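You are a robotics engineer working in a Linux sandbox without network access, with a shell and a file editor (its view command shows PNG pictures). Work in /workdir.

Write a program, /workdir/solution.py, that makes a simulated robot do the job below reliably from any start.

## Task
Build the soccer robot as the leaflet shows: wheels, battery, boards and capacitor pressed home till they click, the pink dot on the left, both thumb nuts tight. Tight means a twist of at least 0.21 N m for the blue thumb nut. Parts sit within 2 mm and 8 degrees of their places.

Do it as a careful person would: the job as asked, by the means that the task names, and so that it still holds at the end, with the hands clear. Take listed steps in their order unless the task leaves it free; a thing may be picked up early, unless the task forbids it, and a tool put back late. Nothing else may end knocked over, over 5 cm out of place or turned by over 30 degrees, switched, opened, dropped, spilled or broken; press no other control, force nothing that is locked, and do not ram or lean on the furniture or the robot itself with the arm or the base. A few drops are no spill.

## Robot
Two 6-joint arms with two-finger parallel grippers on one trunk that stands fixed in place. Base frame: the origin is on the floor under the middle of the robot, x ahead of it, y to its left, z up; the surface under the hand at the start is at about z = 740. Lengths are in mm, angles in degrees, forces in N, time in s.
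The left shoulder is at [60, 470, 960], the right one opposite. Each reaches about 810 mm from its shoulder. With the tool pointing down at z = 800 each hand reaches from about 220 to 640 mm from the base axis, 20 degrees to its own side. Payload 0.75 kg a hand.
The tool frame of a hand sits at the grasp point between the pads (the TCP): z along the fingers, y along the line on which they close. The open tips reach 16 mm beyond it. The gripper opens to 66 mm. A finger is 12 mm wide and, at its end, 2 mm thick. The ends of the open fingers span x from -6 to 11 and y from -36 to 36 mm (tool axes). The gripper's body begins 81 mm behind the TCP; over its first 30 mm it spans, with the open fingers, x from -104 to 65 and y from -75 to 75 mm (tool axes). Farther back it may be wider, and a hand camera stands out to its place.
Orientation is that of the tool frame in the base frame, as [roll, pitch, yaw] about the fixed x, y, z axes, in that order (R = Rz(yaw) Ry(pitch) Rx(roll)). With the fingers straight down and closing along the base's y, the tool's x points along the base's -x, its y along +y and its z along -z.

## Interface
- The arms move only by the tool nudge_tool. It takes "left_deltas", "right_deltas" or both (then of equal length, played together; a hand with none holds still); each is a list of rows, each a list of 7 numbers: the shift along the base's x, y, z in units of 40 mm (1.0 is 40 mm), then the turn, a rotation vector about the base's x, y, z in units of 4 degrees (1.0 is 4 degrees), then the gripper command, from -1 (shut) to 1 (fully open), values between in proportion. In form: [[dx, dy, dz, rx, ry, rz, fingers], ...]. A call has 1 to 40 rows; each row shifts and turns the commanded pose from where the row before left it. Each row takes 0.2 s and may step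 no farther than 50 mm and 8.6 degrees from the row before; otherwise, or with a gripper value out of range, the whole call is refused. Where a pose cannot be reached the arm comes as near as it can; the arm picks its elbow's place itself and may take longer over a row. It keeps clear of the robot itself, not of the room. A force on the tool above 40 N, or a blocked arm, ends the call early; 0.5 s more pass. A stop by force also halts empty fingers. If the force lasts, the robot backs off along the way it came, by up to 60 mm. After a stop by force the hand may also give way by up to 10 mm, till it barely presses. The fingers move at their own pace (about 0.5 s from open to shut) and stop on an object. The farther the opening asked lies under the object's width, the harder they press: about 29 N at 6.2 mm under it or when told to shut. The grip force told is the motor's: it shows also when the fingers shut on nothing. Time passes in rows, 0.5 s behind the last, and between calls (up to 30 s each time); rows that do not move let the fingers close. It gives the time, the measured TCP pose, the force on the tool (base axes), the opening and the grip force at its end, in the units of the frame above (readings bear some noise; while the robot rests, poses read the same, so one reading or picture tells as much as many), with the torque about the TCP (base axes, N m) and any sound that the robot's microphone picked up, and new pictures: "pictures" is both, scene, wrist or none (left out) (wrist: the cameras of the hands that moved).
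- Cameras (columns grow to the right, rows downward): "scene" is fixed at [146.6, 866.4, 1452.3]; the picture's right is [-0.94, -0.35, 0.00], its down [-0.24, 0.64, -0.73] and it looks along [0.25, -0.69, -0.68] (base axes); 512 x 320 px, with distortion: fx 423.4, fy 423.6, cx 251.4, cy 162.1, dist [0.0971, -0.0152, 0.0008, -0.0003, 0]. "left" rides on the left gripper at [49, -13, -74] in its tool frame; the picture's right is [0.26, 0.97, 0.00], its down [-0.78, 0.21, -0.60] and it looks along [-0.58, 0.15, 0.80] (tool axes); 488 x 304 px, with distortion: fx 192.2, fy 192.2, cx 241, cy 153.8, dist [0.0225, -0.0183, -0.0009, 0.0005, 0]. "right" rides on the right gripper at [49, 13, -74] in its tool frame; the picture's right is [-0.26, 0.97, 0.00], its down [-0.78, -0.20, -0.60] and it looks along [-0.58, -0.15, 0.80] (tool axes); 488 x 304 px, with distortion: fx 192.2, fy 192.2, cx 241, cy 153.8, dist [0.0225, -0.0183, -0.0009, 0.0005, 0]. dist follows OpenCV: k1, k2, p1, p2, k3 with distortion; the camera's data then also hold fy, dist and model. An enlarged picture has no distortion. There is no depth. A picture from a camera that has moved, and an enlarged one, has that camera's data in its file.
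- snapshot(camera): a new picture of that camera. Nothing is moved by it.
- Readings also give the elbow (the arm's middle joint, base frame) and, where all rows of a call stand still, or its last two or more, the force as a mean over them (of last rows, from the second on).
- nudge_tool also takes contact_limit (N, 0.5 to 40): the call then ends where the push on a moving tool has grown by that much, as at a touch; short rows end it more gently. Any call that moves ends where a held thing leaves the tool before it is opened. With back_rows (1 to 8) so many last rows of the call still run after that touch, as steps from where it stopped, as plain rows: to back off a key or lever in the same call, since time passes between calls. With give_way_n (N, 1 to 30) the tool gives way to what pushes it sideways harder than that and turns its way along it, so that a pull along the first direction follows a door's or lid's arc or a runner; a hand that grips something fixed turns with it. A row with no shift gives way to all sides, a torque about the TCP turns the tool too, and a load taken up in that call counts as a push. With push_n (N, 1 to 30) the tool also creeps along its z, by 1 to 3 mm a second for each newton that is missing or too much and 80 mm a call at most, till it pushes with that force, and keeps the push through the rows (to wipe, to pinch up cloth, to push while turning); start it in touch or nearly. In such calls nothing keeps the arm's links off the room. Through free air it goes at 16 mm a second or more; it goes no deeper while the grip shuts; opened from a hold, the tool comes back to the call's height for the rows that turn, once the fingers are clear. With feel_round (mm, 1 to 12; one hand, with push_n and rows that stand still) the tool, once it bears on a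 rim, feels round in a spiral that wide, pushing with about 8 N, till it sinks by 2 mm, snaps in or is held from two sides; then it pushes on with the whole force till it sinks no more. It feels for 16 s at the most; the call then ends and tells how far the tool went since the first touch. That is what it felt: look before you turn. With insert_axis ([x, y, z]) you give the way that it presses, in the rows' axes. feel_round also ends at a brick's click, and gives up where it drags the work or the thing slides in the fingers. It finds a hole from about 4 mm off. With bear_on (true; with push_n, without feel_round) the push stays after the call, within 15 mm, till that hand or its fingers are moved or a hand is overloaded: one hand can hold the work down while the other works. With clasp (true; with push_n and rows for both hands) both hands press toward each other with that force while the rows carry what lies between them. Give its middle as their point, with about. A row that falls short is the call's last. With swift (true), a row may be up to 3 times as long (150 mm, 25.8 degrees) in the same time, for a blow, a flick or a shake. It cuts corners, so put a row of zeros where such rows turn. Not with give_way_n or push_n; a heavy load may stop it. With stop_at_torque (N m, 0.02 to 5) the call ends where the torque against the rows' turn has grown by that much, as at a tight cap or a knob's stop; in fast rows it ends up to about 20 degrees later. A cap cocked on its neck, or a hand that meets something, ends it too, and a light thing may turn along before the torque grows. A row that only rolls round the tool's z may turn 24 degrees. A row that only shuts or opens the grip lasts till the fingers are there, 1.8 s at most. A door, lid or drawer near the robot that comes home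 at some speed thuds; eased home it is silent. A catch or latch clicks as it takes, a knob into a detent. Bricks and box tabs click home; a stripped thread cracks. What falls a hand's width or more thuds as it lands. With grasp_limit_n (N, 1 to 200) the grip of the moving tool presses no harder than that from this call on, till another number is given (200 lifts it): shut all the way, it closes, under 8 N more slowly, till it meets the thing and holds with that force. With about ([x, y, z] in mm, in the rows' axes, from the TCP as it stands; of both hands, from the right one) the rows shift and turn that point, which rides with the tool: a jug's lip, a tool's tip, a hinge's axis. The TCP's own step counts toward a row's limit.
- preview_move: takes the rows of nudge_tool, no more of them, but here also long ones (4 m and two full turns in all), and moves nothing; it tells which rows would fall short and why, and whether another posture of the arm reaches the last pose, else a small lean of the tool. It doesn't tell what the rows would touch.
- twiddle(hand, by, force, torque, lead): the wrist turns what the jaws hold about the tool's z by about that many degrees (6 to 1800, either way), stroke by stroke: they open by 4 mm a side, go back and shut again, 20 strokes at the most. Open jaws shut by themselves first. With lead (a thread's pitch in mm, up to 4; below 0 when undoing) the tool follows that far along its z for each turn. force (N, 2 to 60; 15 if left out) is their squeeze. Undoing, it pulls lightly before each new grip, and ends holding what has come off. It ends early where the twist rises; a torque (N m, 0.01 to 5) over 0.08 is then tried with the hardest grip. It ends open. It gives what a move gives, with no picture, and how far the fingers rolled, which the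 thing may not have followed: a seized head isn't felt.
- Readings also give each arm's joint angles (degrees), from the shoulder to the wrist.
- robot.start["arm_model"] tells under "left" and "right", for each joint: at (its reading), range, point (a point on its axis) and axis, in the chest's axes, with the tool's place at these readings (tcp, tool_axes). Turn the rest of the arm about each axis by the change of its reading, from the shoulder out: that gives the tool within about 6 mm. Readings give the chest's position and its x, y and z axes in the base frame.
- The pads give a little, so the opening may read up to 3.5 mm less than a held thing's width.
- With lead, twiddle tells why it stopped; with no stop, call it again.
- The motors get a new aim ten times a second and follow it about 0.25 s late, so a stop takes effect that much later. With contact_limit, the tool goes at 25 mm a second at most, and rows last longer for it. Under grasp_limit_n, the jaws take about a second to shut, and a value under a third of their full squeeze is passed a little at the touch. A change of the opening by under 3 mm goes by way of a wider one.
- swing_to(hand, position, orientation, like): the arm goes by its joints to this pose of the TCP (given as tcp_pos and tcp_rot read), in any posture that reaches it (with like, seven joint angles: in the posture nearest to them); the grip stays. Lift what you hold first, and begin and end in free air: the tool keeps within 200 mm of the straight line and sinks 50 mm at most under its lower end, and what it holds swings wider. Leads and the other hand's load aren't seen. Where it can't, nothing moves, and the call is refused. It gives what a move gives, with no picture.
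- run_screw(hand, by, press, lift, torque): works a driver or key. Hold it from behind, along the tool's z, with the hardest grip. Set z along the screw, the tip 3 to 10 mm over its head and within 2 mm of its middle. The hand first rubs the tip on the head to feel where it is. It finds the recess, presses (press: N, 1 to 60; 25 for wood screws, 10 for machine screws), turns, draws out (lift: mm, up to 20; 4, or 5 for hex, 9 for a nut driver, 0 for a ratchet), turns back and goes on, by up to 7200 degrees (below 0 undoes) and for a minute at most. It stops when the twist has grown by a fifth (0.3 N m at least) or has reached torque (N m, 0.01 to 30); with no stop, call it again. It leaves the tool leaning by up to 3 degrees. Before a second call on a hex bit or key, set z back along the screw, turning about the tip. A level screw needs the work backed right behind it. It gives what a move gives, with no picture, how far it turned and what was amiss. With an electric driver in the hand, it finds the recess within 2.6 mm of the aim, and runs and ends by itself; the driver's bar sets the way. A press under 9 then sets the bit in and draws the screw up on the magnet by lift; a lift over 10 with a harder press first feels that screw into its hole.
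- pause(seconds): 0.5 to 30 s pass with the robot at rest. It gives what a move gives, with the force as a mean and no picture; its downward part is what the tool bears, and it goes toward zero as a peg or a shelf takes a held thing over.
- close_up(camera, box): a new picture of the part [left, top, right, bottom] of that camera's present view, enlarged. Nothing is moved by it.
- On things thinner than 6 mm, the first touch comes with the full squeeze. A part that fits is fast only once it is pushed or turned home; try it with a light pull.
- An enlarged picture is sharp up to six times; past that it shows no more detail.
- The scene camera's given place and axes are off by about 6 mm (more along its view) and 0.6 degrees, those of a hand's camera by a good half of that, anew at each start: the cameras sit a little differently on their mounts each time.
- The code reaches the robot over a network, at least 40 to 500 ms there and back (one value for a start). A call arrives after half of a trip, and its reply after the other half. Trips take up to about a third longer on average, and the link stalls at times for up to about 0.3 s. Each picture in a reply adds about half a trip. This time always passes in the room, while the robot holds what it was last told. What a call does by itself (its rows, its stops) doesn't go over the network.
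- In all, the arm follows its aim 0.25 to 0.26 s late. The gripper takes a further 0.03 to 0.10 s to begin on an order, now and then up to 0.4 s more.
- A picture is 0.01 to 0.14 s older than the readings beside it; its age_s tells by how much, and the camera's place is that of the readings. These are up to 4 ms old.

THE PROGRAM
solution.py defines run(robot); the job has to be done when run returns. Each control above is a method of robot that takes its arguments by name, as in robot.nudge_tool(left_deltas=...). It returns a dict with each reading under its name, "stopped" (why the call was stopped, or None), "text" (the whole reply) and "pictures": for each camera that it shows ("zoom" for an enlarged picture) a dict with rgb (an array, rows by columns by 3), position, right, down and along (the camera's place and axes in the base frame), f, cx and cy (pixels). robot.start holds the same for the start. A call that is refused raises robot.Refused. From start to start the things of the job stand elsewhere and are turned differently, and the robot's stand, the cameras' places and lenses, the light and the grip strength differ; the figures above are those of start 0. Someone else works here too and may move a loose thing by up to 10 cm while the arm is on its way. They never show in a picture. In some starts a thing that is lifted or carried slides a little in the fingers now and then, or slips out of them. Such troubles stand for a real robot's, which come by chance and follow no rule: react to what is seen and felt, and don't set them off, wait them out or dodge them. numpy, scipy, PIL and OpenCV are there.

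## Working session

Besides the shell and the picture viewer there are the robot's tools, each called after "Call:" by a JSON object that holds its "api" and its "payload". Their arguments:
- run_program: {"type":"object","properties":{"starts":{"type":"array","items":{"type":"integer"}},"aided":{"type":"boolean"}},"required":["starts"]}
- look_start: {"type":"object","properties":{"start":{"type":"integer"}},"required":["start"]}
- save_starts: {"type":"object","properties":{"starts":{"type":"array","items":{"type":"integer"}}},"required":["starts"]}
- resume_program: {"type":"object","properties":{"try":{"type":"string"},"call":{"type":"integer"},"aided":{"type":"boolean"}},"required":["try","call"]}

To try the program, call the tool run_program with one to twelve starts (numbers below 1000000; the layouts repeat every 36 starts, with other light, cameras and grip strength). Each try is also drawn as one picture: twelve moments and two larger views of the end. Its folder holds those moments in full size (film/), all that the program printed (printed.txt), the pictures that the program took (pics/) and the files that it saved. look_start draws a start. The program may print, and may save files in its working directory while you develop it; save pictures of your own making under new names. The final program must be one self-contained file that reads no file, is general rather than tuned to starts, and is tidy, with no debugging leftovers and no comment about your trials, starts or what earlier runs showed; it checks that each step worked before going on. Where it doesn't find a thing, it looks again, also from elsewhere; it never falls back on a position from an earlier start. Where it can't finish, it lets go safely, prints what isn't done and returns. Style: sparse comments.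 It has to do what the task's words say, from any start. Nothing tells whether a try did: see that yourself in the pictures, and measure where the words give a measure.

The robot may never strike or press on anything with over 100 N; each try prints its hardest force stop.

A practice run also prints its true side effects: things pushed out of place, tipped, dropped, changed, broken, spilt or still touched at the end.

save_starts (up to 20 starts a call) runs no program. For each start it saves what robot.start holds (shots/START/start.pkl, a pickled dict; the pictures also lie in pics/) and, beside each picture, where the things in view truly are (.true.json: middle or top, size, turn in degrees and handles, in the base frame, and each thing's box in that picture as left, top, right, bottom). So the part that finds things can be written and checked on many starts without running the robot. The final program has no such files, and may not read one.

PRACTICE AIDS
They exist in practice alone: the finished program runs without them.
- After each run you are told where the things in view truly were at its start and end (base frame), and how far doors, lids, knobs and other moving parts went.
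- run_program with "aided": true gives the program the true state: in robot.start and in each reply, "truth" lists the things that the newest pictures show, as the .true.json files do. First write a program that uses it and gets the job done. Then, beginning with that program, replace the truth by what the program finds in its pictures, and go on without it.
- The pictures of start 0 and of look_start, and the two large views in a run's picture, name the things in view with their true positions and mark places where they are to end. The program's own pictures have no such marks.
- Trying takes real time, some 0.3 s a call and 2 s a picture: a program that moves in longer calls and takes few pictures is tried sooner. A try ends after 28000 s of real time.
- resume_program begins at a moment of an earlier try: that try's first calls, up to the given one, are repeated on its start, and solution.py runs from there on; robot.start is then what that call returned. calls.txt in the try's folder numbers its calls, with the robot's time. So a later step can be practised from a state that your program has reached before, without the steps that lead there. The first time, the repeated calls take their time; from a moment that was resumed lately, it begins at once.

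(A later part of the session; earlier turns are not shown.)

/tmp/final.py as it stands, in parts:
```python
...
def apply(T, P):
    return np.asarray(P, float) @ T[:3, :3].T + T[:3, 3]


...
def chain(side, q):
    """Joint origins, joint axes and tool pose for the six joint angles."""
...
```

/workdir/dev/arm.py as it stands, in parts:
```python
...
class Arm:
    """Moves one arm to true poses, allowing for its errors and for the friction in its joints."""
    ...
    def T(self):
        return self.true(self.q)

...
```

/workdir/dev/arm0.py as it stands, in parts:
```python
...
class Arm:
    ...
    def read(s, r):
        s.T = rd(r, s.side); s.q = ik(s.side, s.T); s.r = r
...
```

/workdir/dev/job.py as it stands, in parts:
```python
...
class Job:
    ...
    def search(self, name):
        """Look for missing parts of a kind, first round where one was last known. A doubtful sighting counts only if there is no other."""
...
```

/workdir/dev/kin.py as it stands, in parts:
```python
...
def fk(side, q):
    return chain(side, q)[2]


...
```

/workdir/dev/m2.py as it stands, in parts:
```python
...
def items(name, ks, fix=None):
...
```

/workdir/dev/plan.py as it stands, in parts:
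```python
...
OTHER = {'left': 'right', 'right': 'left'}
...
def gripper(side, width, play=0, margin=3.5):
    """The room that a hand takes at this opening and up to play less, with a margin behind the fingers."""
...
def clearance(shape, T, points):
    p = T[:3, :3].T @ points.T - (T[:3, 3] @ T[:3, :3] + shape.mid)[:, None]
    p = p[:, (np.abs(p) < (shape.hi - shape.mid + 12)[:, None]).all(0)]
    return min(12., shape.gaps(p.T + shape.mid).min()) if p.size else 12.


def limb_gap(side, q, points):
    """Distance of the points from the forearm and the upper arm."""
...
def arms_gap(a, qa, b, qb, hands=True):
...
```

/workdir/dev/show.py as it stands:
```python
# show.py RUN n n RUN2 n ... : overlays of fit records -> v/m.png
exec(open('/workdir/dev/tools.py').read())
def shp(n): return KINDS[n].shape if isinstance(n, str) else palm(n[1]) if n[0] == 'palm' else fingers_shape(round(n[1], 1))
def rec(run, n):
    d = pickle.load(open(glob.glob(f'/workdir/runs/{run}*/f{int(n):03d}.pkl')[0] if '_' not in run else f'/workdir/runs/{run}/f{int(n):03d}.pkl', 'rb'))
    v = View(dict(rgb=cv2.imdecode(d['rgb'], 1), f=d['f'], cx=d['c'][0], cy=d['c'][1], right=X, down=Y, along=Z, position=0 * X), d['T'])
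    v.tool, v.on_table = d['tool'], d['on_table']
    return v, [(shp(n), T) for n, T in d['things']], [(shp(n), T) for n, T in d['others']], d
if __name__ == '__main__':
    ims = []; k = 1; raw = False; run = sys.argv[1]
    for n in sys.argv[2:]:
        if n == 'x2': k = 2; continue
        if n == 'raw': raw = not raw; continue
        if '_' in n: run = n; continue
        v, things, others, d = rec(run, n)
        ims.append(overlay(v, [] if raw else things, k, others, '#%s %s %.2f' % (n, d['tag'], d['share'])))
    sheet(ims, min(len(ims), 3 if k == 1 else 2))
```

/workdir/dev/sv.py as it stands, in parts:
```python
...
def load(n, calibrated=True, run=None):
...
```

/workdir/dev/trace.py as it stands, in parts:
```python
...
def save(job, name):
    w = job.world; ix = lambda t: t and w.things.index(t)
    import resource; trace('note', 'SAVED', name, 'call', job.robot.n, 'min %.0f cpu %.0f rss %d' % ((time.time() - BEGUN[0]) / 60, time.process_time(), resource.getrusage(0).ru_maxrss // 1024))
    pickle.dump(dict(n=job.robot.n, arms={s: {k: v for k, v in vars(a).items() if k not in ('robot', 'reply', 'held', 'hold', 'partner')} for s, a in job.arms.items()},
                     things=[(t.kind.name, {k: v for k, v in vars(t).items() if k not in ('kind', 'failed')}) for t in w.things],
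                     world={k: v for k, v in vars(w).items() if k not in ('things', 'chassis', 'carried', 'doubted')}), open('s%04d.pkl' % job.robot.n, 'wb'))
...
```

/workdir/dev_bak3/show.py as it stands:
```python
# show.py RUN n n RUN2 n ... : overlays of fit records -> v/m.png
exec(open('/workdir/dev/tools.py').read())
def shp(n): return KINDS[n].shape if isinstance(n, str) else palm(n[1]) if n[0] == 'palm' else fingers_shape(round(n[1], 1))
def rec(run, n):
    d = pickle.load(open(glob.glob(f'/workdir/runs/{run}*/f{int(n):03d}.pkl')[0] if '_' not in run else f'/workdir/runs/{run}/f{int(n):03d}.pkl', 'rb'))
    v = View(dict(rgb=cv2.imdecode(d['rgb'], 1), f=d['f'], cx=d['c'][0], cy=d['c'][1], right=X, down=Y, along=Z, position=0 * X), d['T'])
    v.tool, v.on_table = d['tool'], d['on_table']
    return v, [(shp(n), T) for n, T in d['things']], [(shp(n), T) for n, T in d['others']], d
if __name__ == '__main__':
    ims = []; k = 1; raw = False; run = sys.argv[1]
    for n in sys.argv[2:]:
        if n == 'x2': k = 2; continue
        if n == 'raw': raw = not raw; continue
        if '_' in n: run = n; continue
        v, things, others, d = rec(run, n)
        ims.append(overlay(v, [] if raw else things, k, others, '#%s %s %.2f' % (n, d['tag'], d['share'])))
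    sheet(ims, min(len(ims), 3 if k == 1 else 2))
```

View /workdir/v/m1.png

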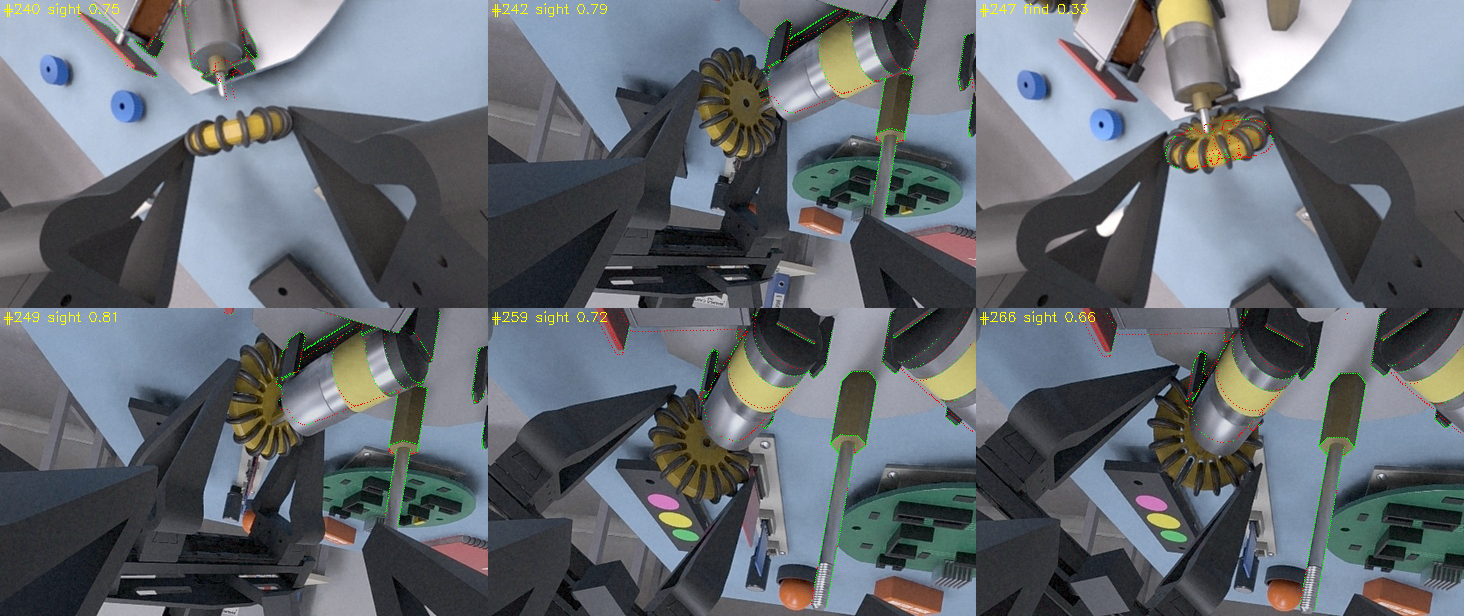

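```bash
cd /workdir; ls runs/046_start35/ | grep -v pkl; tail -60 runs/046_start35/calls.txt | cut -c1-220 | head -30; sed -n '/^1015/,/^1045/p' runs/046_start35/log.txt | cut -c1-220 | head -40; cat dev/trace.py | head -70
```

```text
calls.txt
film
film.png
log.txt
pics
printed.txt
solution.py
545 1015.2 s close_up
546 1017.1 s nudge_tool
547 1018.2 s nudge_tool
548 1019.7 s nudge_tool
549 1021.2 s nudge_tool
550 1023.0 s nudge_tool
551 1024.0 s swing_to
552 1026.5 s nudge_tool
553 1027.6 s nudge_tool
554 1029.3 s nudge_tool
555 1031.4 s nudge_tool
556 1033.3 s nudge_tool
557 1034.9 s swing_to
558 1037.9 s nudge_tool
559 1039.0 s nudge_tool
560 1039.8 s nudge_tool
561 1041.9 s nudge_tool
562 1042.8 s swing_to
563 1047.0 s nudge_tool
564 1048.0 s nudge_tool
565 1048.9 s nudge_tool
566 1049.8 s swing_to
567 1054.8 s nudge_tool
568 1055.8 s nudge_tool
569 1056.7 s nudge_tool
570 1058.7 s nudge_tool
571 1059.6 s swing_to
572 1065.0 s nudge_tool
573 1066.0 s nudge_tool
574 1066.9 s nudge_tool
1015 #227 meet 0.83 moved [-0.3  0.2  0.5] [-0.2  0.1 -0.2] sd 0.35 
1020 taken 54.3 55.5 [-0.7 -0.3 -1.4 -0.3 -0.1  0.3]
1021   ~ heard: thud | stopped in row 1 (right hand): the held thing left the tool; the commanded pose is now the measured one
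1026   ~ stopped in row 9 (left hand): the force on the tool passed its limit at 40 N (the readings are from after the stop) (hand on the other arm); the commanded pose is now the measured one
1026 TROUBLE the left arm was stopped: stopped in row 9 (left hand): the force on the tool passed its limit at 40 N (the readings are from after the stop) (hand on the other arm); the commanded pose is now the measured o
1033 WAY wheel right 9.9 True None [ 0.3 -0.9  0.3 -3.7 11.3  7.9]
1038   ~ stopped in row 11 (left hand): the force on the tool passed its limit at 40 N (the readings are from after the stop) (hand on the other arm); the commanded pose is now the measured one
1038 TROUBLE the left arm was stopped: stopped in row 11 (left hand): the force on the tool passed its limit at 40 N (the readings are from after the stop) (hand on the other arm); the commanded pose is now the measured 
1043 WAY wheel right 14.9 True None [ 0.3 -0.9  0.3 -3.7 11.3  7.9]
1047   ~ stopped in row 12 (left hand): the force on the tool passed its limit at 40 N (the readings are from after the stop) (hand on the other arm); the commanded pose is now the measured one
1047 TROUBLE the left arm was stopped: stopped in row 12 (left hand): the force on the tool passed its limit at 40 N (the readings are from after the stop) (hand on the other arm); the commanded pose is now the measured 
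1050 WAY wheel right 19.9 True None [ 0.3 -0.9  0.3 -3.7 11.3  7.9]
1055   ~ stopped in row 11 (left hand): the force on the tool passed its limit at 40 N (the readings are from after the stop) (hand on the other arm); the commanded pose is now the measured one
1055 TROUBLE the left arm was stopped: stopped in row 11 (left hand): the force on the tool passed its limit at 40 N (the readings are from after the stop) (hand on the other arm); the commanded pose is now the measured 
1060 WAY wheel right 20.0 None left [ 0.3 -0.9  0.3 -3.7 11.3  7.9]
1065   ~ stopped in row 11 (left hand): the force on the tool passed its limit at 40 N (the readings are from after the stop) (hand on the other arm); the commanded pose is now the measured one
1065 TROUBLE the left arm was stopped: stopped in row 11 (left hand): the force on the tool passed its limit at 40 N (the readings are from after the stop) (hand on the other arm); the commanded pose is now the measured 
1070 WAY wheel right 20.0 None left [ 0.3 -0.9  0.3 -3.7 11.3  7.9]
1076   ~ stopped in row 12 (left hand): the force on the tool passed its limit at 40 N (the readings are from after the stop) (hand on the other arm); the commanded pose is now the measured one
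1076 TROUBLE the left arm was stopped: stopped in row 12 (left hand): the force on the tool passed its limit at 40 N (the readings are from after the stop) (hand on the other arm); the commanded pose is now the measured 
1078 WAY wheel right 20.0 None left [ 0.3 -0.9  0.3 -3.7 11.3  7.9]
1084   ~ stopped in row 10 (left hand): the force on the tool passed its limit at 40 N (the readings are from after the stop) (hand on the other arm); the commanded pose is now the measured one
1084 TROUBLE the left arm was stopped: stopped in row 10 (left hand): the force on the tool passed its limit at 40 N (the readings are from after the stop) (hand on the other arm); the commanded pose is now the measured 
1089 WAY wheel right 20.0 None left [ 0.3 -0.9  0.3 -3.7 11.3  7.9]
1094   ~ stopped in row 11 (left hand): the force on the tool passed its limit at 40 N (the readings are from after the stop) (hand on the other arm); the commanded pose is now the measured one
1094 TROUBLE the left arm was stopped: stopped in row 11 (left hand): the force on the tool passed its limit at 40 N (the readings are from after the stop) (hand on the other arm); the commanded pose is now the measured 
1097 WAY wheel right 20.0 None left [ 0.3 -0.9  0.3 -3.7 11.3  7.9]
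1101   ~ stopped in row 10 (left hand): the force on the tool passed its limit at 40 N (the readings are from after the stop) (hand on the other arm); the commanded pose is now the measured one
1101 TROUBLE the left arm was stopped: stopped in row 10 (left hand): the force on the tool passed its limit at 40 N (the readings are from after the stop) (hand on the other arm); the commanded pose is now the measured 
1106 WAY wheel right 20.0 None left [ 0.3 -0.9  0.3 -3.7 11.3  7.9]
1111   ~ stopped in row 10 (left hand): the force on the tool passed its limit at 40 N (the readings are from after the stop) (hand on the other arm); the commanded pose is now the measured one
1111 TROUBLE the left arm was stopped: stopped in row 10 (left hand): the force on the tool passed its limit at 40 N (the readings are from after the stop) (hand on the other arm); the commanded pose is now the measured 
1116 WAY wheel right 20.0 None left [ 0.3 -0.9  0.3 -3.7 11.3  7.9]
1121   ~ stopped in row 11 (left hand): the force on the tool passed its limit at 40 N (the readings are from after the stop) (hand on the other arm); the commanded pose is now the measured one
1121 TROUBLE the left arm was stopped: stopped in row 11 (left hand): the force on the tool passed its limit at 40 N (the readings are from after the stop) (hand on the other arm); the commanded pose is now the measured 
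1124 WAY wheel right 20.0 None left [ 0.3 -0.9  0.3 -3.7 11.3  7.9]
1129   ~ stopped in row 10 (left hand): the force on the tool passed its limit at 40 N (the readings are from after the stop) (hand on the other arm); the commanded pose is now the measured one
1129.3 ENOUGH TROUBLE the left arm was stopped: stopped in row 10 (left hand): the force on the tool passed its limit at 40 N (the readings are from after the stop) (hand on the other arm); the commanded pose is now the 


import pickle, time, traceback, glob, os, sys
np.set_printoptions(precision=1, suppress=True, linewidth=200)
LOG = open('log.txt', 'w'); CLOCK = [0., 0]; JOINTS = open('joints.pkl', 'wb')
def fmt(a):
    if isinstance(a, (float, np.floating)): return '%.1f' % a
    return str(a)
def overlay(view, things, others, text):
    im = (255 * (view.rgb[..., ::-1] / 255.) ** 0.7).astype(np.uint8)
    for i, (shape, T) in enumerate(things):
        e = Edges(view, shape, T, list(others) + things[:i] + things[i + 1:], gap=4, most=1500)
        if not len(e.P): continue
        _, uv, _, off, q = e.search(T, 2., 1.)
        for p, o, qq in zip(uv, off, q):
            x, y = p.round().astype(int); im[y, x] = (0, 255, 0) if qq > .25 and abs(o) < 1.3 else (0, 0, 255)
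    cv2.putText(im, text, (3, 13), 0, 0.45, (0, 255, 255), 1)
    return im
def shape_name(shape):
    return next((k.name for k in KINDS.values() if k.shape is shape), None) or next((('palm', s) for s in SIDES if palm(s) is shape), None) or ('fingers', 2 * shape.hi[1] - 54)
TRUTH = []
WORDS = dict(motor='motor', solenoid='solenoid', deck='deck', bar='marker', spacer='spacer', wheel='wheel', battery='battery', red='red driver', blue='blue control', capacitor='capacitor', nut='nut')
def true_of(shape, T):
    p = apply(T, shape.mid); word = WORDS.get(shape_name(shape), '?')
    c = [t for t in TRUTH if word in t['name'] and 'centre' in t and np.linalg.norm(t['centre'] - p) < 40]
    return 'T%d,%d,%d' % tuple(min(c, key=lambda t: np.linalg.norm(t['centre'] - p))['centre']) + ' E%.0f,%.0f,%.0f' % tuple(p) if c else ''
class Enough(BaseException): pass
BEGUN, TROUBLES = [], []
def trace(tag, *a):
    BEGUN.append(time.time()); del BEGUN[1:]
    if tag == 'note' and a[0] == 'TROUBLE':
        TROUBLES.append(1)
        if not isinstance(a[1], Trouble): traceback.print_exception(a[1], file=LOG)
    if len(TROUBLES) >= MOST or time.time() - BEGUN[0] > T_CAP * 60 or tag == 'step' and len(glob.glob('/tmp/crash_*')) > 3: print(CLOCK[0], 'ENOUGH', *a[:2] * (tag == 'note'), file=LOG); raise Enough()
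    if tag == 'reply':
        arm, r = a; CLOCK[0] = r['clock']
        extra = [l for l in r.get('text', '').splitlines() if not l.startswith(('left_', 'right_', 'clock', 'chest')) and 'joints allow' not in l and 'stops so far' not in l]
        if extra and r['clock'] > 0: print('%.0f   ~' % CLOCK[0], ' | '.join(extra)[:300], file=LOG)
    elif tag == 'seed': pass
    elif tag == 'surveyed': save(a[0], 'survey'); keep(*a); listing(a[0])
    elif tag == 'step':
        save(a[0], str(len(a[0].undone())))
        if LAST != 'all' and not a[0].world.goals(LAST): raise Enough()
    elif tag == 'joints':
        arm, start, path, commands, free = a
        pickle.dump(dict(t=CLOCK[0], side=arm.side, start=start, path=np.array(path), commands=np.array(commands), free=free, q=arm.q, band=arm.band(arm.q), force=arm.force, held=arm.held and arm.held.kind.name), JOINTS); JOINTS.flush()
    elif tag == 'note' or tag == 'route':
        if tag == 'note' or a[1] < 0: print('%.0f' % CLOCK[0], *[tag] * (tag == 'route'), *map(fmt, a), file=LOG)
    else:
        view, things, others, share, T, T0, cov = a; n = CLOCK[1] = CLOCK[1] + 1; mid = things[0][0].mid
        print('%.0f #%d' % (CLOCK[0], n), tag, '%.2f' % share, 'moved', apply(T, mid) - apply(T0, mid), rotvec(T[:3, :3] @ T0[:3, :3].T), 'sd', np.sqrt(np.diag(cov)).max().round(2), true_of(*things[0]), file=LOG)
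        pickle.dump(dict(tag=tag, rgb=cv2.imencode('.jpg', view.rgb, [1, 97])[1], f=view.f, c=view.c, T=view.T, tool=getattr(view, 'tool', None), on_table=view.on_table, share=share, T0=T0,
                         things=[(shape_name(s), U) for s, U in things], others=[(shape_name(s), U) for s, U in others]), open('f%03d.pkl' % n, 'wb'))
    LOG.flush()
class Counting:
    def __init__(s, robot, n=0): s.robot, s.n = robot, n
    def __getattr__(s, name):
        f = getattr(s.robot, name)
        if name in ('start', 'Refused'): return f
        def call(**k):
            s.n += 1; r = f(**k)
            if r.get('truth') and r.get('pictures'): TRUTH[:] = r['truth']
            return r
        return call
def save(job, name):
    w = job.world; ix = lambda t: t and w.things.index(t)
    import resource; trace('note', 'SAVED', name, 'call', job.robot.n, 'min %.0f cpu %.0f rss %d' % ((time.time() - BEGUN[0]) / 60, time.process_time(), resource.getrusage(0).ru_maxrss // 1024))
    pickle.dump(dict(n=job.robot.n, arms={s: {k: v for k, v in vars(a).items() if k not in ('robot', 'reply', 'held', 'hold', 'partner')} for s, a in job.arms.items()},
                     things=[(t.kind.name, {k: v for k, v in vars(t).items() if k not in ('kind', 'failed')}) for t in w.things],
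                     world={k: v for k, v in vars(w).items() if k not in ('things', 'chassis', 'carried', 'doubted')}), open('s%04d.pkl' % job.robot.n, 'wb'))
```

```bash
cd /workdir; grep "#19[0-9]" runs/046_start62/log.txt | cut -c1-100; ./py dev/show.py 046_start62 191 193 195 198; cp v/m.png v/m1.png; sed -n '/^682 WAY/,/^746/p' runs/046_start32/log.txt | cut -c1-120; N=$(sed -n '/^682 WAY/,/^746/p' runs/046_start32/log.txt | grep -o "#[0-9]*" | tr -d '#' | head -6); ./py dev/show.py 046_start32 $N; cp v/m.png v/m2.png
cat > dev/x4.py <<'E'
import pickle
exec(open('/workdir/dev/sv.py').read())
recs=[]
f=open('/workdir/runs/046_start35/joints.pkl','rb')
while True:
    try: recs.append(pickle.load(f))
    except Exception: break
qs={}
for r in recs:
    if 1014<r['t']<1040:
        o=OTHER[r['side']]
        print(round(r['t']), r['side'], len(r['path']), r['q'], fk(r['side'],r['q'])[:3,3])
        if len(r['path'])>8:
            for q in r['path'][:12]:
                hand = apply(fk(r['side'], q), gripper(r['side'], 66).points); oh=apply(fk(o, qs[o]), gripper(o, 66).points)
                print('    ', q, fk(r['side'],q)[:3,3], '%.0f'%arms_gap(r['side'],q,o,qs[o]), 'limb %.0f %.0f'%(limb_gap(o,qs[o],hand), limb_gap(r['side'],q,oh)), 'hands %.0f'%clearance(gripper(o,66), fk(o,qs[o]), hand))
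    qs[r['side']]=r['q']
E
./py dev/x4.py; sed -n 20,63p dev/plan.py
```

```text
930 #190 find 0.81 moved [-0.   0.   0.4] [-0.5 -0.2  0.1] sd 0.2 
939 #191 sight 0.82 moved [-0.4 -0.2 -0.7] [-0.  -0.1  0.9] sd 0.33 
939 #192 find 0.85 moved [ 0.1 -0.1 -0.2] [ 0.  -0.2  0.2] sd 0.31 
947 #193 sight 0.82 moved [-0.5 -0.1 -0.9] [ 0.  -0.1  1. ] sd 0.32 
947 #194 find 0.83 moved [ 0.  0. -0.] [-0.   0.1 -0. ] sd 0.31 
947 #195 sight 0.48 moved [ 1.9 -1.5 -0.5] [-0.2 -0.2  0.5] sd 0.3 
949 #196 sight 0.83 moved [-0.4 -0.3 -0.7] [ 0.  -0.1  1. ] sd 0.29 
949 #197 find 0.83 moved [-0. -0.  0.] [ 0.  -0.   0.1] sd 0.31 
949 #198 sight 0.46 moved [ 1.8 -1.4 -0.5] [-0.3 -0.3  0.5] sd 0.31 
962 #199 sight 0.84 moved [-0.8  0.3 -0.9] [-0.  -0.2  0.9] sd 0.31 
682 WAY motor left 15.0 True None [ 0.9  0.  -0.5 -9.   0.  34.1]
720 #162 find 0.86 moved [ 1.  -1.4 -0.7] [ 1.3  0.7 -1.2] sd 1.65 
722 #163 find 0.85 moved [ 0.  -0.3 -0.9] [-0.3 -0.1  0.2] sd 1.15 
725 gripped motor 24.4 25 [ 0.6  0.4  0.4 -0.1  0.2  0.1]
725 sidestep [-0.  0. -0.]
727   ~ stopped in row 6 (left hand): the force on the tool passed its limit at 40 N (the readings are from after the st
727 TROUBLE the left arm was stopped: stopped in row 6 (left hand): the force on the tool passed its limit at 40 N (the 
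727 WAY motor left 2.8 True None [ 0.9  0.  -0.5 -8.4 -0.2 34.2]
732 anchoring [ 5.6 -1.9 16.1 -1.4 -1.3  0.4]
735 #164 sight 0.23 moved [6.2 3.2 0.3] [-0.1 -0.   0.1] sd 0.58 
735 #165 find 0.81 moved [-0.5  0.3 -0.6] [0.3 0.2 0.5] sd 1.11 
735 aim [  0.3   0.6 -20.5  -0.5  -0.4  -0.4] [2.  2.  2.1 1.7 1.6 1.2]
735 watch 17 3.0 (np.float64(8.3), array([ 12., 164., -97.]))
746 #166 sight 0.24 moved [5.7 4.1 0.4] [0.  0.1 0.7] sd 0.56 
1015 right 3 [ 72.27  13.51  98.32 -40.66  41.65  41.88] [297.1 -12.4 977.1]
1017 right 3 [ 71.06  16.77  96.78 -42.06  39.72  43.17] [310.3  -4.  961.7]
1018 right 1 [ 71.01  16.83  96.78 -42.11  39.59  43.05] [310.7  -3.8 961.4]
1023 left 5 [-42.58  47.4   44.36 -50.15 102.07  43.83] [338.2  10.6 985.8]
1026 left 33 [-42.84  42.79  51.53 -46.7   97.41  39.47] [336.7  16.8 983.2]
     [-42.64  47.41  44.41 -49.85 101.88  43.41] [338.48  10.38 984.67] 30 limb 116 104 hands 12
     [-42.35  47.05  44.87 -49.51 101.7   43.11] [340.78  12.72 984.86] 30 limb 118 107 hands 12
     [-41.87  46.45  45.63 -48.95 101.39  42.63] [344.56  16.65 985.18] 30 limb 122 111 hands 12
     [-41.19  45.63  46.69 -48.16 100.97  41.95] [349.7   22.24 985.6 ] 30 limb 128 117 hands 12
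     [-40.34  44.58  48.03 -47.17 100.43  41.09] [356.05  29.52 986.12] 30 limb 135 124 hands 12
     [-39.31  43.32  49.64 -45.97  99.78  40.05] [363.43  38.57 986.7 ] 30 limb 144 134 hands 12
     [-38.12  41.85  51.52 -44.57  99.03  38.85] [371.61  49.43 987.33] 30 limb 155 144 hands 12
     [-36.78  40.2   53.63 -43.    98.18  37.5 ] [380.33  62.15 987.97] 30 limb 167 156 hands 12
     [-35.29  38.37  55.97 -41.27  97.24  36.  ] [389.33  76.73 988.6 ] 30 limb 181 168 hands 12
     [-33.68  36.39  58.51 -39.38  96.23  34.37] [398.29  93.14 989.2 ] 30 limb 195 181 hands 12
     [-31.95  34.26  61.22 -37.36  95.14  32.63] [406.93 111.31 989.73] 30 limb 211 194 hands 12
     [-30.12  32.02  64.1  -35.23  93.98  30.79] [414.94 131.11 990.18] 30 limb 228 208 hands 12
1031 left 5 [-42.74  46.03  42.09 -47.14 103.35  37.08] [ 342.    15.4 1001.3]
1033 left 2 [-43.04  51.03  30.21 -47.66 109.22  31.91] [ 346.2   11.9 1012.1]
1038 left 36 [-43.21  44.93  40.91 -42.25 104.06  27.65] [ 346.5   22.  1005.2]
     [-42.99  51.44  29.76 -47.24 109.47  31.74] [ 347.7    12.78 1009.37] 30 limb 113 104 hands 12
     [-42.74  51.12  30.23 -46.97 109.27  31.56] [ 349.78   14.53 1009.57] 30 limb 115 106 hands 12
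     [-42.33  50.58  31.01 -46.52 108.94  31.26] [ 353.19   17.48 1009.9 ] 30 limb 119 110 hands 12
     [-41.76  49.83  32.1  -45.89 108.49  30.84] [ 357.87   21.69 1010.33] 30 limb 124 115 hands 12
     [-41.03  48.88  33.47 -45.09 107.91  30.31] [ 363.68   27.21 1010.84] 30 limb 131 122 hands 12
     [-40.16  47.73  35.13 -44.13 107.21  29.67] [ 370.51   34.13 1011.4 ] 30 limb 140 130 hands 12
     [-39.14  46.39  37.07 -43.01 106.39  28.93] [ 378.17   42.52 1011.98] 30 limb 149 139 hands 12
     [-37.98  44.87  39.26 -41.74 105.46  28.08] [ 386.48   52.44 1012.55] 30 limb 160 150 hands 12
     [-36.7   43.19  41.69 -40.33 104.44  27.14] [ 395.2    63.95 1013.05] 30 limb 172 160 hands 12
     [-35.3   41.36  44.35 -38.8  103.32  26.12] [ 404.09   77.09 1013.46] 30 limb 186 172 hands 12
     [-33.8   39.38  47.2  -37.14 102.11  25.02] [ 412.9    91.84 1013.75] 30 limb 200 184 hands 12
     [-32.2   37.28  50.24 -35.39 100.83  23.85] [ 421.37  108.17 1013.87] 30 limb 216 197 hands 12

@lru_cache(None)
def palm(side):
    s, eye = Shape(), -13 if side == 'left' else 13
    for box in ((-25, 25, -78, 78, -101, -67), (17, 68, eye - 14, eye + 14, -95, -64), (-113, -17, -27, 27, -139, -89),
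                (-39, 43, -39, 39, -240, -98)):
        s.box(*box, 'finger')
    return s.done()


@lru_cache(None)
def gripper(side, width, play=0, margin=3.5):
    """The room that a hand takes at this opening and up to play less, with a margin behind the fingers."""
    s = Shape()
    for k in (1, -1):
        s.hull(finger_points(width, k) + finger_points(width - play, k), 'finger')
        s.box(-29, 34, k * ((width - play) / 2 + 3), k * (width / 2 + 27 + margin), -86, -41, 'finger')
    for corners in palm(side).corners:
        s.hull(corners, 'finger')
    s.done()
    points = s.outline(s.mid, 3.)[0]
    s.points = np.vstack([s.tips, points[points[:, 2] > -15], thin(points, 14)])
    return s


def opened(width, extra=14):
    return int(min(66, width + extra))


def clearance(shape, T, points):
    p = T[:3, :3].T @ points.T - (T[:3, 3] @ T[:3, :3] + shape.mid)[:, None]
    p = p[:, (np.abs(p) < (shape.hi - shape.mid + 12)[:, None]).all(0)]
    return min(12., shape.gaps(p.T + shape.mid).min()) if p.size else 12.


def limb_gap(side, q, points):
    """Distance of the points from the forearm and the upper arm."""
    joints, gap = chain(side, q)[0], np.inf
    for a, b in ((joints[1], joints[2]), (joints[2], joints[4])):
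        s = np.clip((points - a) @ (b - a) / ((b - a) @ (b - a)), 0, 1)
        gap = min(gap, np.linalg.norm(points - a - s[:, None] * (b - a), axis=1).min(initial=np.inf) - 45)
    return gap
```

View /workdir/v/m1.png

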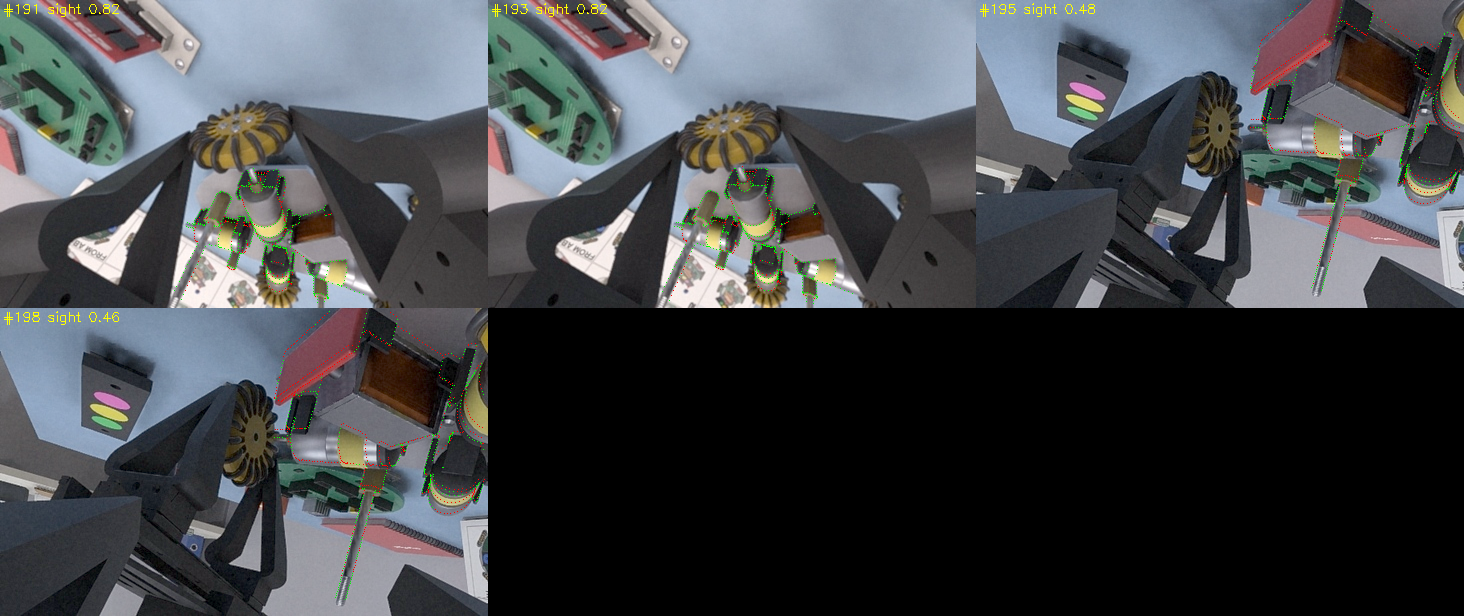

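View /workdir/v/m2.png

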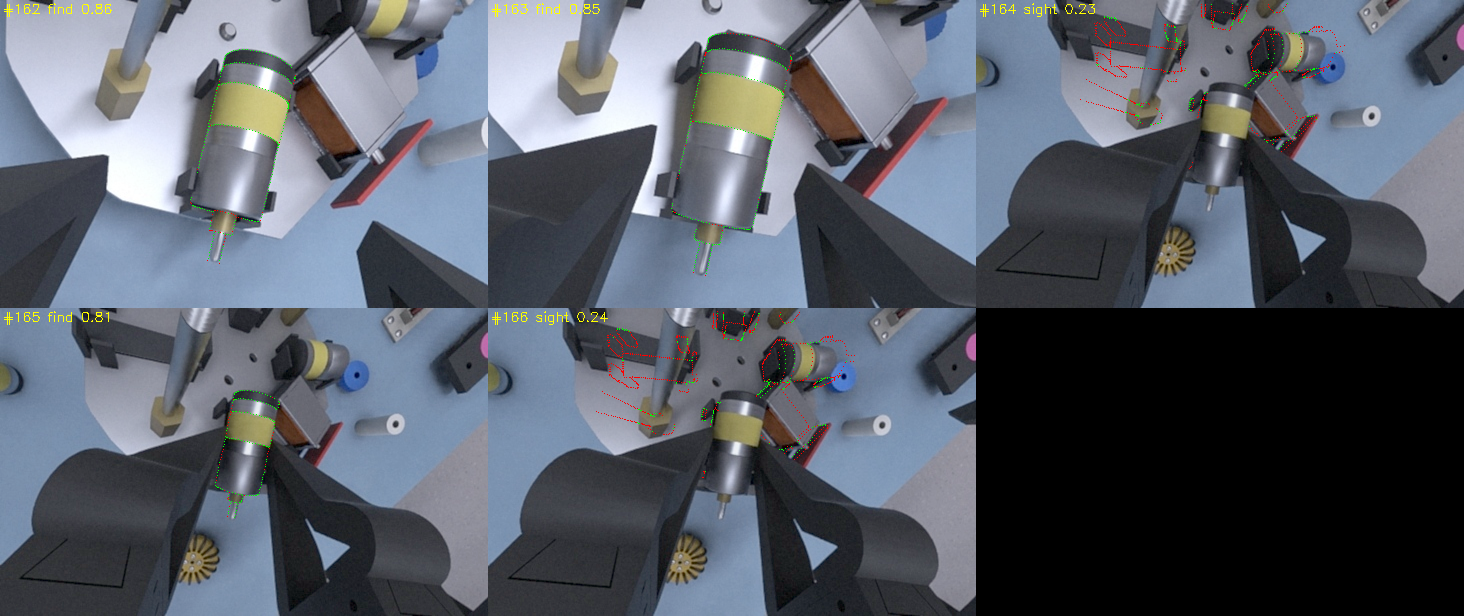

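```bash
cd /workdir; ls runs/046_start35/film | tail -4; python3 -c "
from PIL import Image; import glob
f=sorted(glob.glob('runs/046_start35/film/*.png'))
im=Image.open('runs/046_start35/film.png'); print(im.size); im.crop((0,im.size[1]*0.55,im.size[0],im.size[1])).save('v/m1.png')"
cat >> dev/x4.py <<'E'
ql=np.array([-42.84,42.79,51.53,-46.7,97.41,39.47]); qr=np.array([71.01,16.83,96.78,-42.11,39.59,43.05])
for s,q in (('left',ql),('right',qr)): print(s, fk(s,q).round(2), chain(s,q)[0].round())
from scipy.spatial import cKDTree
a=apply(fk('left',ql),gripper('left',66).points); b=apply(fk('right',qr),gripper('right',66).points)
d,i=cKDTree(b).query(a); 
for k in np.argsort(d)[:6]: print(d[k], gripper('left',66).points[k], gripper('right',66).points[i[k]])
E
./py dev/x4.py | tail -28; grep -c "" /dev/null; grep -h "TROUBLE" runs/04[3-6]*/log.txt | cut -d' ' -f3- | cut -c1-50 | sort | uniq -c | sort -rn | head -30
python3 - <<'E'
import glob,re
for r in sorted(glob.glob('/workdir/runs/04[4-6]*')):
    kind=None; out=[]
    for l in open(r+'/log.txt'):
        w=l.split()
        if len(w)>2 and w[1]=='WAY': kind=w[2]; seq=[]
        if kind=='motor' and len(w)>2 and w[1] in('rocked',): out.append('r'+w[2])
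        if kind=='motor' and len(w)>2 and w[1]=='left':
            v=[float(x) for x in re.search(r'\[(.*?)\]',l).group(1).split()]; out.append('L%s/%.0f'%(w[2],(v[3]**2+v[4]**2)**.5))
    print(r[-11:],*out)
E
```

```text
08_706s.png
09_830s.png
10_973s.png
11_1129s.png
(1280, 1000)
     [-36.7   43.19  41.69 -40.33 104.44  27.14] [ 395.2    63.95 1013.05] 30 limb 172 160 hands 12
     [-35.3   41.36  44.35 -38.8  103.32  26.12] [ 404.09   77.09 1013.46] 30 limb 186 172 hands 12
     [-33.8   39.38  47.2  -37.14 102.11  25.02] [ 412.9    91.84 1013.75] 30 limb 200 184 hands 12
     [-32.2   37.28  50.24 -35.39 100.83  23.85] [ 421.37  108.17 1013.87] 30 limb 216 197 hands 12
left [[ -0.24   0.75  -0.62 336.68]
 [  0.91  -0.05  -0.41  16.78]
 [ -0.34  -0.66  -0.67 983.24]
 [  0.     0.     0.     1.  ]] [[  60.  470.  960.]
 [  60.  470.  960.]
 [ 242.  301. 1139.]
 [ 461.   98. 1117.]
 [ 461.   98. 1117.]
 [ 461.   98. 1117.]]
right [[ -0.37  -0.73   0.57 310.73]
 [ -0.69   0.63   0.35  -3.79]
 [ -0.62  -0.27  -0.74 961.4 ]
 [  0.     0.     0.     1.  ]] [[  60. -470.  960.]
 [  60. -470.  960.]
 [ 107. -334. 1230.]
 [ 196.  -74. 1110.]
 [ 196.  -74. 1110.]
 [ 196.  -74. 1110.]]
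13.959696080519093 [-25. -78. -67.] [-102.5  -27.   -89. ]
14.24384827422948 [-25.   -78.   -74.73] [-113.  -27.  -89.]
16.576265873882228 [-20.59 -78.   -67.  ] [-102.5  -27.   -89. ]
20.426558887796077 [-25.   -78.   -90.18] [-113.  -27.  -89.]
23.123223124324678 [ -5.88 -78.   -67.  ] [-113.    -4.5  -89. ]
25.17859581987094 [-29.  -63.5 -41. ] [-75.5 -27.  -89. ]
0
     24 the chassis is not where it was
      7 the wheel slipped out
      7 the battery does not go in
      6 the capacitor does not go in
      6 a straight move leaves the reach of the arm
      5 the right arm was stopped: stopped in row 17 (righ
      5 the right arm was stopped: stopped in row 16 (righ
      5 the right arm was stopped: stopped in row 14 (righ
      5 the left arm was stopped: stopped in row 11 (left 
      4 the wheel is not where it was
      4 the capacitor has moved between the fingers
      4 a short step leaves the reach of the arm
      3 the wheel has moved between the fingers
      3 the solenoid is not where it was
      3 the right arm was stopped: stopped in row 18 (righ
      3 the motor slipped out
      3 the motor does not sit in its place
      3 the left arm was stopped: stopped in row 10 (left 
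      3 TROUBLE the right arm was stopped: stopped in row 
      2 the right arm was stopped: stopped in row 2 (right
      2 the right arm was stopped: stopped in row 15 (righ
      2 the red did not change hands
      2 the nut does not go in
      2 the motor is not where it was
      2 the motor is not in its place
      2 the left arm was stopped: stopped in row 9 (left h
      2 the left arm was stopped: stopped in row 12 (left 
      2 the capacitor is not where it was
      2 TROUBLE the left arm was stopped: out of reach
      2 TROUBLE the chassis is not where it was
44_start108 L0.1/1 L-0.7/0 L0.8/1 L-0.1/0
044_start74 r13.8 L15.2/1 r10.9 L10.6/9 r15.0 L15.3/1 r8.4 L8.0/1 r11.5 L12.0/1 r11.8 L11.7/0 r11.0 L11.0/1 r13.1 L11.2/0 r10.7 L11.1/1 r13.3 L11.4/0 r6.1 L0.2/0
044_start75 L0.1/1 L0.6/2 L-0.3/0 L-2.0/0
044_start77 L-0.2/1 L-0.1/0 L-0.4/0 L-1.0/0
044_start78 r8.5 L1.3/0 L0.3/1 L-1.1/0 L-2.0/0
044_start79 L-0.3/0 L0.6/2 L0.1/1 L1.6/1
044_start80 L0.4/1 L-0.0/0 L-0.1/1 L-0.2/0
044_start84 L-0.1/1 L-0.8/0 L-1.0/0 L-0.0/0
044_start86 L3.4/16 L0.5/2 L0.3/0 L-0.5/0 r3.0 L9.3/2 L2.1/0
044_start88 r8.3 L5.4/0 L0.2/0 L0.6/0 L4.9/0
044_start89 L-0.0/1 L1.0/2 L-0.5/1 L2.1/1
044_start91 L-0.3/0 L0.3/1 r9.7 L0.4/1 L-0.2/0
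045_start20 L-0.2/1 L0.0/1 L0.4/2 L-0.8/0
045_start21 L-0.5/1 L0.2/0 L0.1/0 r7.6 L7.4/0
045_start22 L-0.3/1 L0.4/2 L-1.2/0 L-0.5/0
045_start23 L-0.0/0 L0.8/2 L-0.2/0
045_start24 L-0.1/0 L0.7/0 L-0.1/0 L0.3/0
045_start25 L-0.6/0 r7.0 L0.7/1 L-0.1/0 L7.7/0
045_start26 L0.8/1 L-0.3/1 L3.8/1
045_start27
045_start28 L0.1/1 L-0.0/0 L-0.1/0 L-1.9/0
045_start29 L0.0/1 L0.2/0 L-0.0/1 L-0.5/1
045_start30 L-0.1/0 L0.1/1 L-0.7/0 L4.4/1
046_start31 L0.2/0 L0.5/1 L-0.4/0 L0.0/1
046_start32 r5.8 L2.9/15 L0.4/1 r10.8 L10.7/5 r5.8 L2.4/10
046_start33 L-0.1/0 L0.1/0 L0.6/1 L-0.1/0
046_start34 L0.1/0 L0.2/1 L-0.4/0 L0.8/1
046_start35 L-0.2/1 L0.1/0 L-0.2/1 r6.4 L-0.0/1
046_start56 L-0.1/0 L0.8/2 L-0.9/0 L-0.3/0
046_start59 L0.2/0 L0.5/1 L-0.5/0 L1.8/1
046_start60 L-0.3/0 L0.4/1 L-0.8/2 L-0.2/0
046_start62 L0.2/0 L-0.4/1 L-0.3/0 L-3.1/0
046_start63 L-0.0/0 L0.6/2 L-0.3/0 L4.7/0
046_start64 L0.3/1 L-0.0/0 L0.2/1 L-0.7/0
```

View /workdir/v/m1.png

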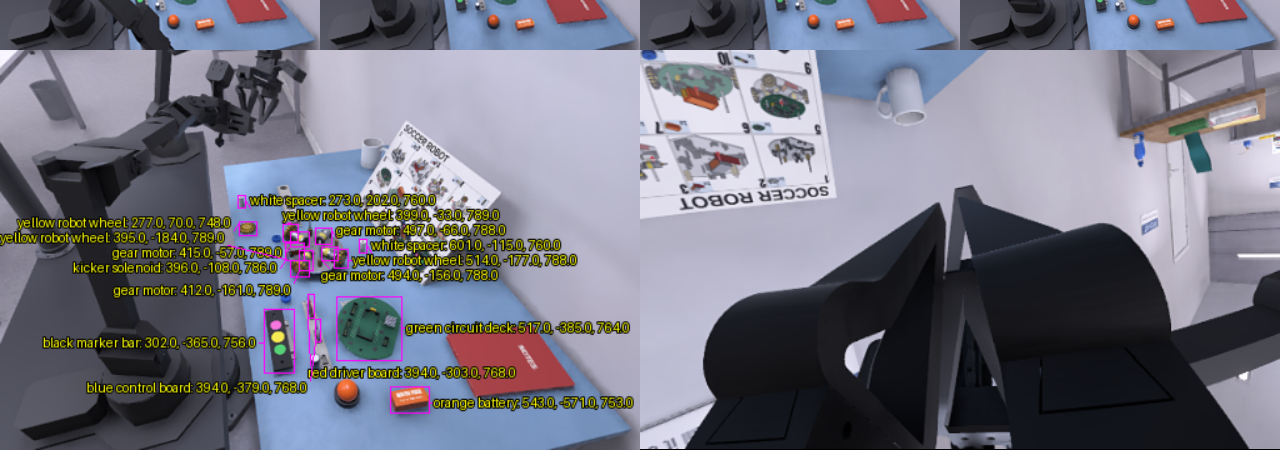

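```bash
cd /workdir; cat dev/sv.py | head -40; cat > dev/x4.py <<'E'
exec(open('/workdir/dev/sv.py').read())
import glob
class R: pass
f=sorted(glob.glob('/workdir/runs/046_start35/s0*.pkl'))[-1]
d=pickle.load(open(f,'rb')); arms={}
for s,v in d['arms'].items():
    a=Arm.__new__(Arm); vars(a).update(v); arms[s]=a; print(s,a.offsets)
L,Rr=arms['left'],arms['right']
Rr.q=np.array([71.01,16.83,96.78,-42.11,39.59,43.05])
for ql in ([-42.58,47.4,44.36,-50.15,102.07,43.83],[-42.84,42.79,51.53,-46.7,97.41,39.47],[-43.04,51.03,30.21,-47.66,109.22,31.91],[-43.21,44.93,40.91,-42.25,104.06,27.65]):
    L.q=np.array(ql)
    a=apply(L.T,gripper('left',66).points); b=apply(Rr.T,gripper('right',66).points)
    dd,i=cKDTree(b).query(a); k=np.argmin(dd)
    print(L.T[:3,3], Rr.T[:3,3], 'clear %.1f %.1f'%(clearance(gripper('left',66),L.T,b), clearance(gripper('right',66),Rr.T,a)), dd[k], gripper('left',66).points[k], gripper('right',66).points[i[k]], a[k], b[i[k]])
E
./py dev/x4.py; grep -h -A3 "TROUBLE the right arm was stopped: stopped in row 1[4-8]" runs/04[3-5]*/log.txt | cut -c1-200 | head -8; grep -l "TROUBLE the right arm was stopped: stopped in row 1[4-8]" runs/04[3-5]*/log.txt;  sed -n '/WAY motor/,$p' runs/044_start74/log.txt | grep -m14 "down\|rocked\| left \|aim" | cut -c1-120; grep "WAY motor\|TROUBLE\|after" runs/044_start74/log.txt | head -24 | cut -c1-120
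```

```text
exec(open('/workdir/dev/tools.py').read())
import os
def load(n, calibrated=True, run=None):
    run = run or os.environ.get('RUN') or sorted(glob.glob(f'/workdir/runs/*_start{n}/views.pkl'))[-1].split('/')[3][:3]
    d = pickle.load(open(f'/workdir/runs/{run}_start{n}/views.pkl', 'rb')); s = pickle.load(open(f'/workdir/runs/{run}_start{n}/s{d["n"]:04d}.pkl', 'rb'))
    A = {}
    for side in SIDES:
        a = A[side] = Arm.__new__(Arm); vars(a).update(s['arms'][side]); a.held = None
        if not calibrated: a.errors = 0 * a.errors; a.mount = a.nominal
    views = []
    for r in d['views']:
        im = cv2.imdecode(r['rgb'], 1)
        if run == '030': im = joined(joined(im[:304, :488], im[:304, 488:], 1), joined(im[304:, :488], im[304:, 488:], 1), 0).clip(0, 255).astype(np.uint8)
        v = View(dict(rgb=im, f=r['f'], cx=r['c'][0], cy=r['c'][1], right=X, down=Y, along=Z, position=0 * X))
        v.arm, v.q, v.width = A[r['side']], r['q'], r['width']; views.append(v.arm.place(v))
    return views, s['things'][0][1]['T']
def closeups(n, run='031'):
    d = pickle.load(open(f'/workdir/runs/{run}_start{n}/close.pkl', 'rb')); V, C = load(n, run=run); A = {v.arm.side: v.arm for v in V}; views = []
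    s = pickle.load(open(f'/workdir/runs/{run}_start{n}/s{d["n"]:04d}.pkl', 'rb'))
    for r in d['views']:
        v = View(dict(rgb=cv2.imdecode(r['rgb'], 1), f=r['f'], cx=r['c'][0], cy=r['c'][1], right=X, down=Y, along=Z, position=0 * X))
        v.arm, v.q, v.width = A[r['side']], r['q'], r['width']; views.append(v.arm.place(v))
    return views, [Thing(KINDS[k], t['T']) for k, t in s['things']]
def world_of(run, call=None):
    f = sorted(glob.glob(f'/workdir/runs/{run}/s0*.pkl'))[0] if call is None else f'/workdir/runs/{run}/s{call:04d}.pkl'
    d = pickle.load(open(f, 'rb')); w = World()
    for name, v in d['things']:
        t = Thing(KINDS[name], None); vars(t).update(v); w.things.append(t)
        if name == 'chassis': w.chassis = t
    vars(w).update(d['world']); return w
left [-0.29  0.03 -0.26 -0.47 -1.17  0.13]
right [ 0.55  0.49 -0.6  -3.47  0.47 -1.98]
[338.56   3.33 987.48] [313.34   0.31 961.14] clear 5.6 7.3 7.2940353209365165 [-1.05 32.92 15.6 ] [ -1.05 -33.93  15.6 ] [352.28 -10.39 956.63] [348.22 -13.03 962.08]
[337.28   9.52 984.87] [313.34   0.31 961.14] clear 12.0 12.0 16.02697774650322 [-1.05 32.92 15.6 ] [ -1.05 -32.92  15.6 ] [352.74   0.08 953.25] [347.47 -12.45 961.74]
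[ 345.96    4.62 1014.09] [313.34   0.31 961.14] clear 12.0 12.0 17.81688931752884 [  8.82 -78.   -67.  ] [-113.  -27.  -89.] [ 328.52   45.45 1107.26] [ 313.45   37.07 1102.8 ]
[ 346.68   14.67 1006.96] [313.34   0.31 961.14] clear 8.0 6.8 10.785320630255839 [  8.82 -78.   -67.  ] [-113.  -27.  -89.] [ 323.2    41.58 1103.79] [ 313.45   37.07 1102.8 ]
1999 TROUBLE the right arm was stopped: stopped in row 15 (right hand): the force on the tool passed its limit at 40 N (the readings are from after the stop); the commanded pose is now the measured on
2004 stroke right 180.0 [ 0.  0. -1.]
2012 #463 sight 0.72 moved [ 0.8  1.1 -0.8] [ 0.  -0.   1.5] sd 0.24 
2012 #464 find 0.86 moved [-0.1 -0.8 -0.2] [0. 0. 0.] sd 0.61 
--
2019 TROUBLE the right arm was stopped: stopped in row 18 (right hand): the force on the tool passed its limit at 45 N (the readings are from after the stop); the commanded pose is now the measured on
2024 stroke right 180.0 [ 0.  0. -1.]
2032 #465 sight 0.73 moved [ 0.7  1.3 -0.5] [0.1 0.  1.4] sd 0.24 
runs/044_start80/log.txt
runs/044_start89/log.txt
runs/044_start91/log.txt
282 WAY motor left 6.0 None right [ 0.   0.  -1.   3.   0.  34.1]
316 WAY motor left 6.1 None right [ 0.   0.  -1.   4.  -0.1 35.1]
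372 aim [  0.4  -0.3 -20.3   0.4   0.3   0.7] [0.5 0.5 1.2 1.4 1.4 0.5]
381 aim [ -4.6   6.2 -19.6  -7.7  -5.3  -0.8] [0.4 0.9 0.4 0.9 1.2 1.1]
384 aim [ -3.3   5.8 -16.4  -0.1  -0.1  -0. ] [0.3 0.5 0.4 1.4 1.9 0.5]
390 down 17.2 17.1 [-0.1 -0.8 -0.  -0.3 -0.1  0.2] [0.7 1.3 2.5] 
390 down 14.6 15.9 [ 0.4 -0.4 -0.  -0.2 -0.1  0.1] [-5.2 -6.   3.7] 
392 down 12.1 14.9 [ 0.5 -0.7 -0.  -0.2 -0.1  0. ] [-2.9 -3.   4.8] 
392 down 10.4 14.5 [ 0.4 -0.7 -0.  -0.1 -0.   0. ] [-4.9 -5.2  4.7] 
397 rocked 13.8 [-0.6 -1.9 -0.  -0.5  0.1  0.1] [-1.7 -2.8  5.9] 
398 down 9.3 13.8 [-0.6 -1.9 -0.  -0.5  0.1  0.1] [5.  6.4 8.8] 
398 aim [-3.9  4.6  0.   1.2  0.8  0.6] [0.3 0.6 0.4 1.  1.4 0.5]
398 left 15.2 [-4.1  4.8  0.   1.2  0.8  0.6] [5.  6.4 8.8] 
399 down 12.7 14.2 [-2.6  1.5  0.   0.1  0.4  0.5] [3.2 1.3 6.3] 
194 TROUBLE the solenoid slipped out
222 TROUBLE the solenoid is not where it was
282 after [-0.9  1.6 -3.  -3.   3.1  2. ] [0.7 0.5 0.7 0.7 0.8 0.5]
282 after [ 0.1  0.5 -1.4 -2.4  2.2  1.1] [0.3 0.3 0.7 1.2 1.2 0.5]
282 WAY motor left 6.0 None right [ 0.   0.  -1.   3.   0.  34.1]
316 WAY motor left 6.1 None right [ 0.   0.  -1.   4.  -0.1 35.1]
358 WAY motor right 1.4 True None [-0.   1.   0.   0.4 -7.5 21.6]
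492 TROUBLE the motor is not in its place
492 WAY motor right 8.3 True None [ 0.9  0.  -0.5 -9.   0.  34.1]
521 WAY motor right 2.7 True None [ 0.5  0.7 -0.5 -4.1 -5.4 33.6]
541 TROUBLE the chassis is not where it was
564 WAY motor right 12.4 False None [ 0.5  0.7 -0.5 -4.3 -5.5 39.7]
598 WAY motor right 0.9 True None [ 1.   0.   0.  -8.6  0.  22.5]
614 WAY motor right 1.6 True None [ 1.   0.1 -0.  -7.2 -1.4 21.4]
723 TROUBLE the motor does not go in
724 WAY motor right 6.4 True None [ 1.   0.2  0.  -7.5 -1.8 21.3]
823 TROUBLE the motor is not in its place
823 WAY motor right 6.0 None left [ 0.   0.  -1.   3.   0.  34.1]
867 WAY motor right 6.0 None left [ 0.   0.  -1.   3.1  0.2 33.3]
909 WAY motor left 1.3 True None [ 0.   1.   0.  -0.2 -8.  22.1]
927 TROUBLE the chassis is not where it was
973 WAY motor left 5.9 True None [ 0.   1.   0.  -0.2 -8.7 22.5]
999 TROUBLE the chassis is not where it was
1040 WAY motor left 10.9 True None [ 0.   1.   0.  -0.3 -8.7 22.5]
```

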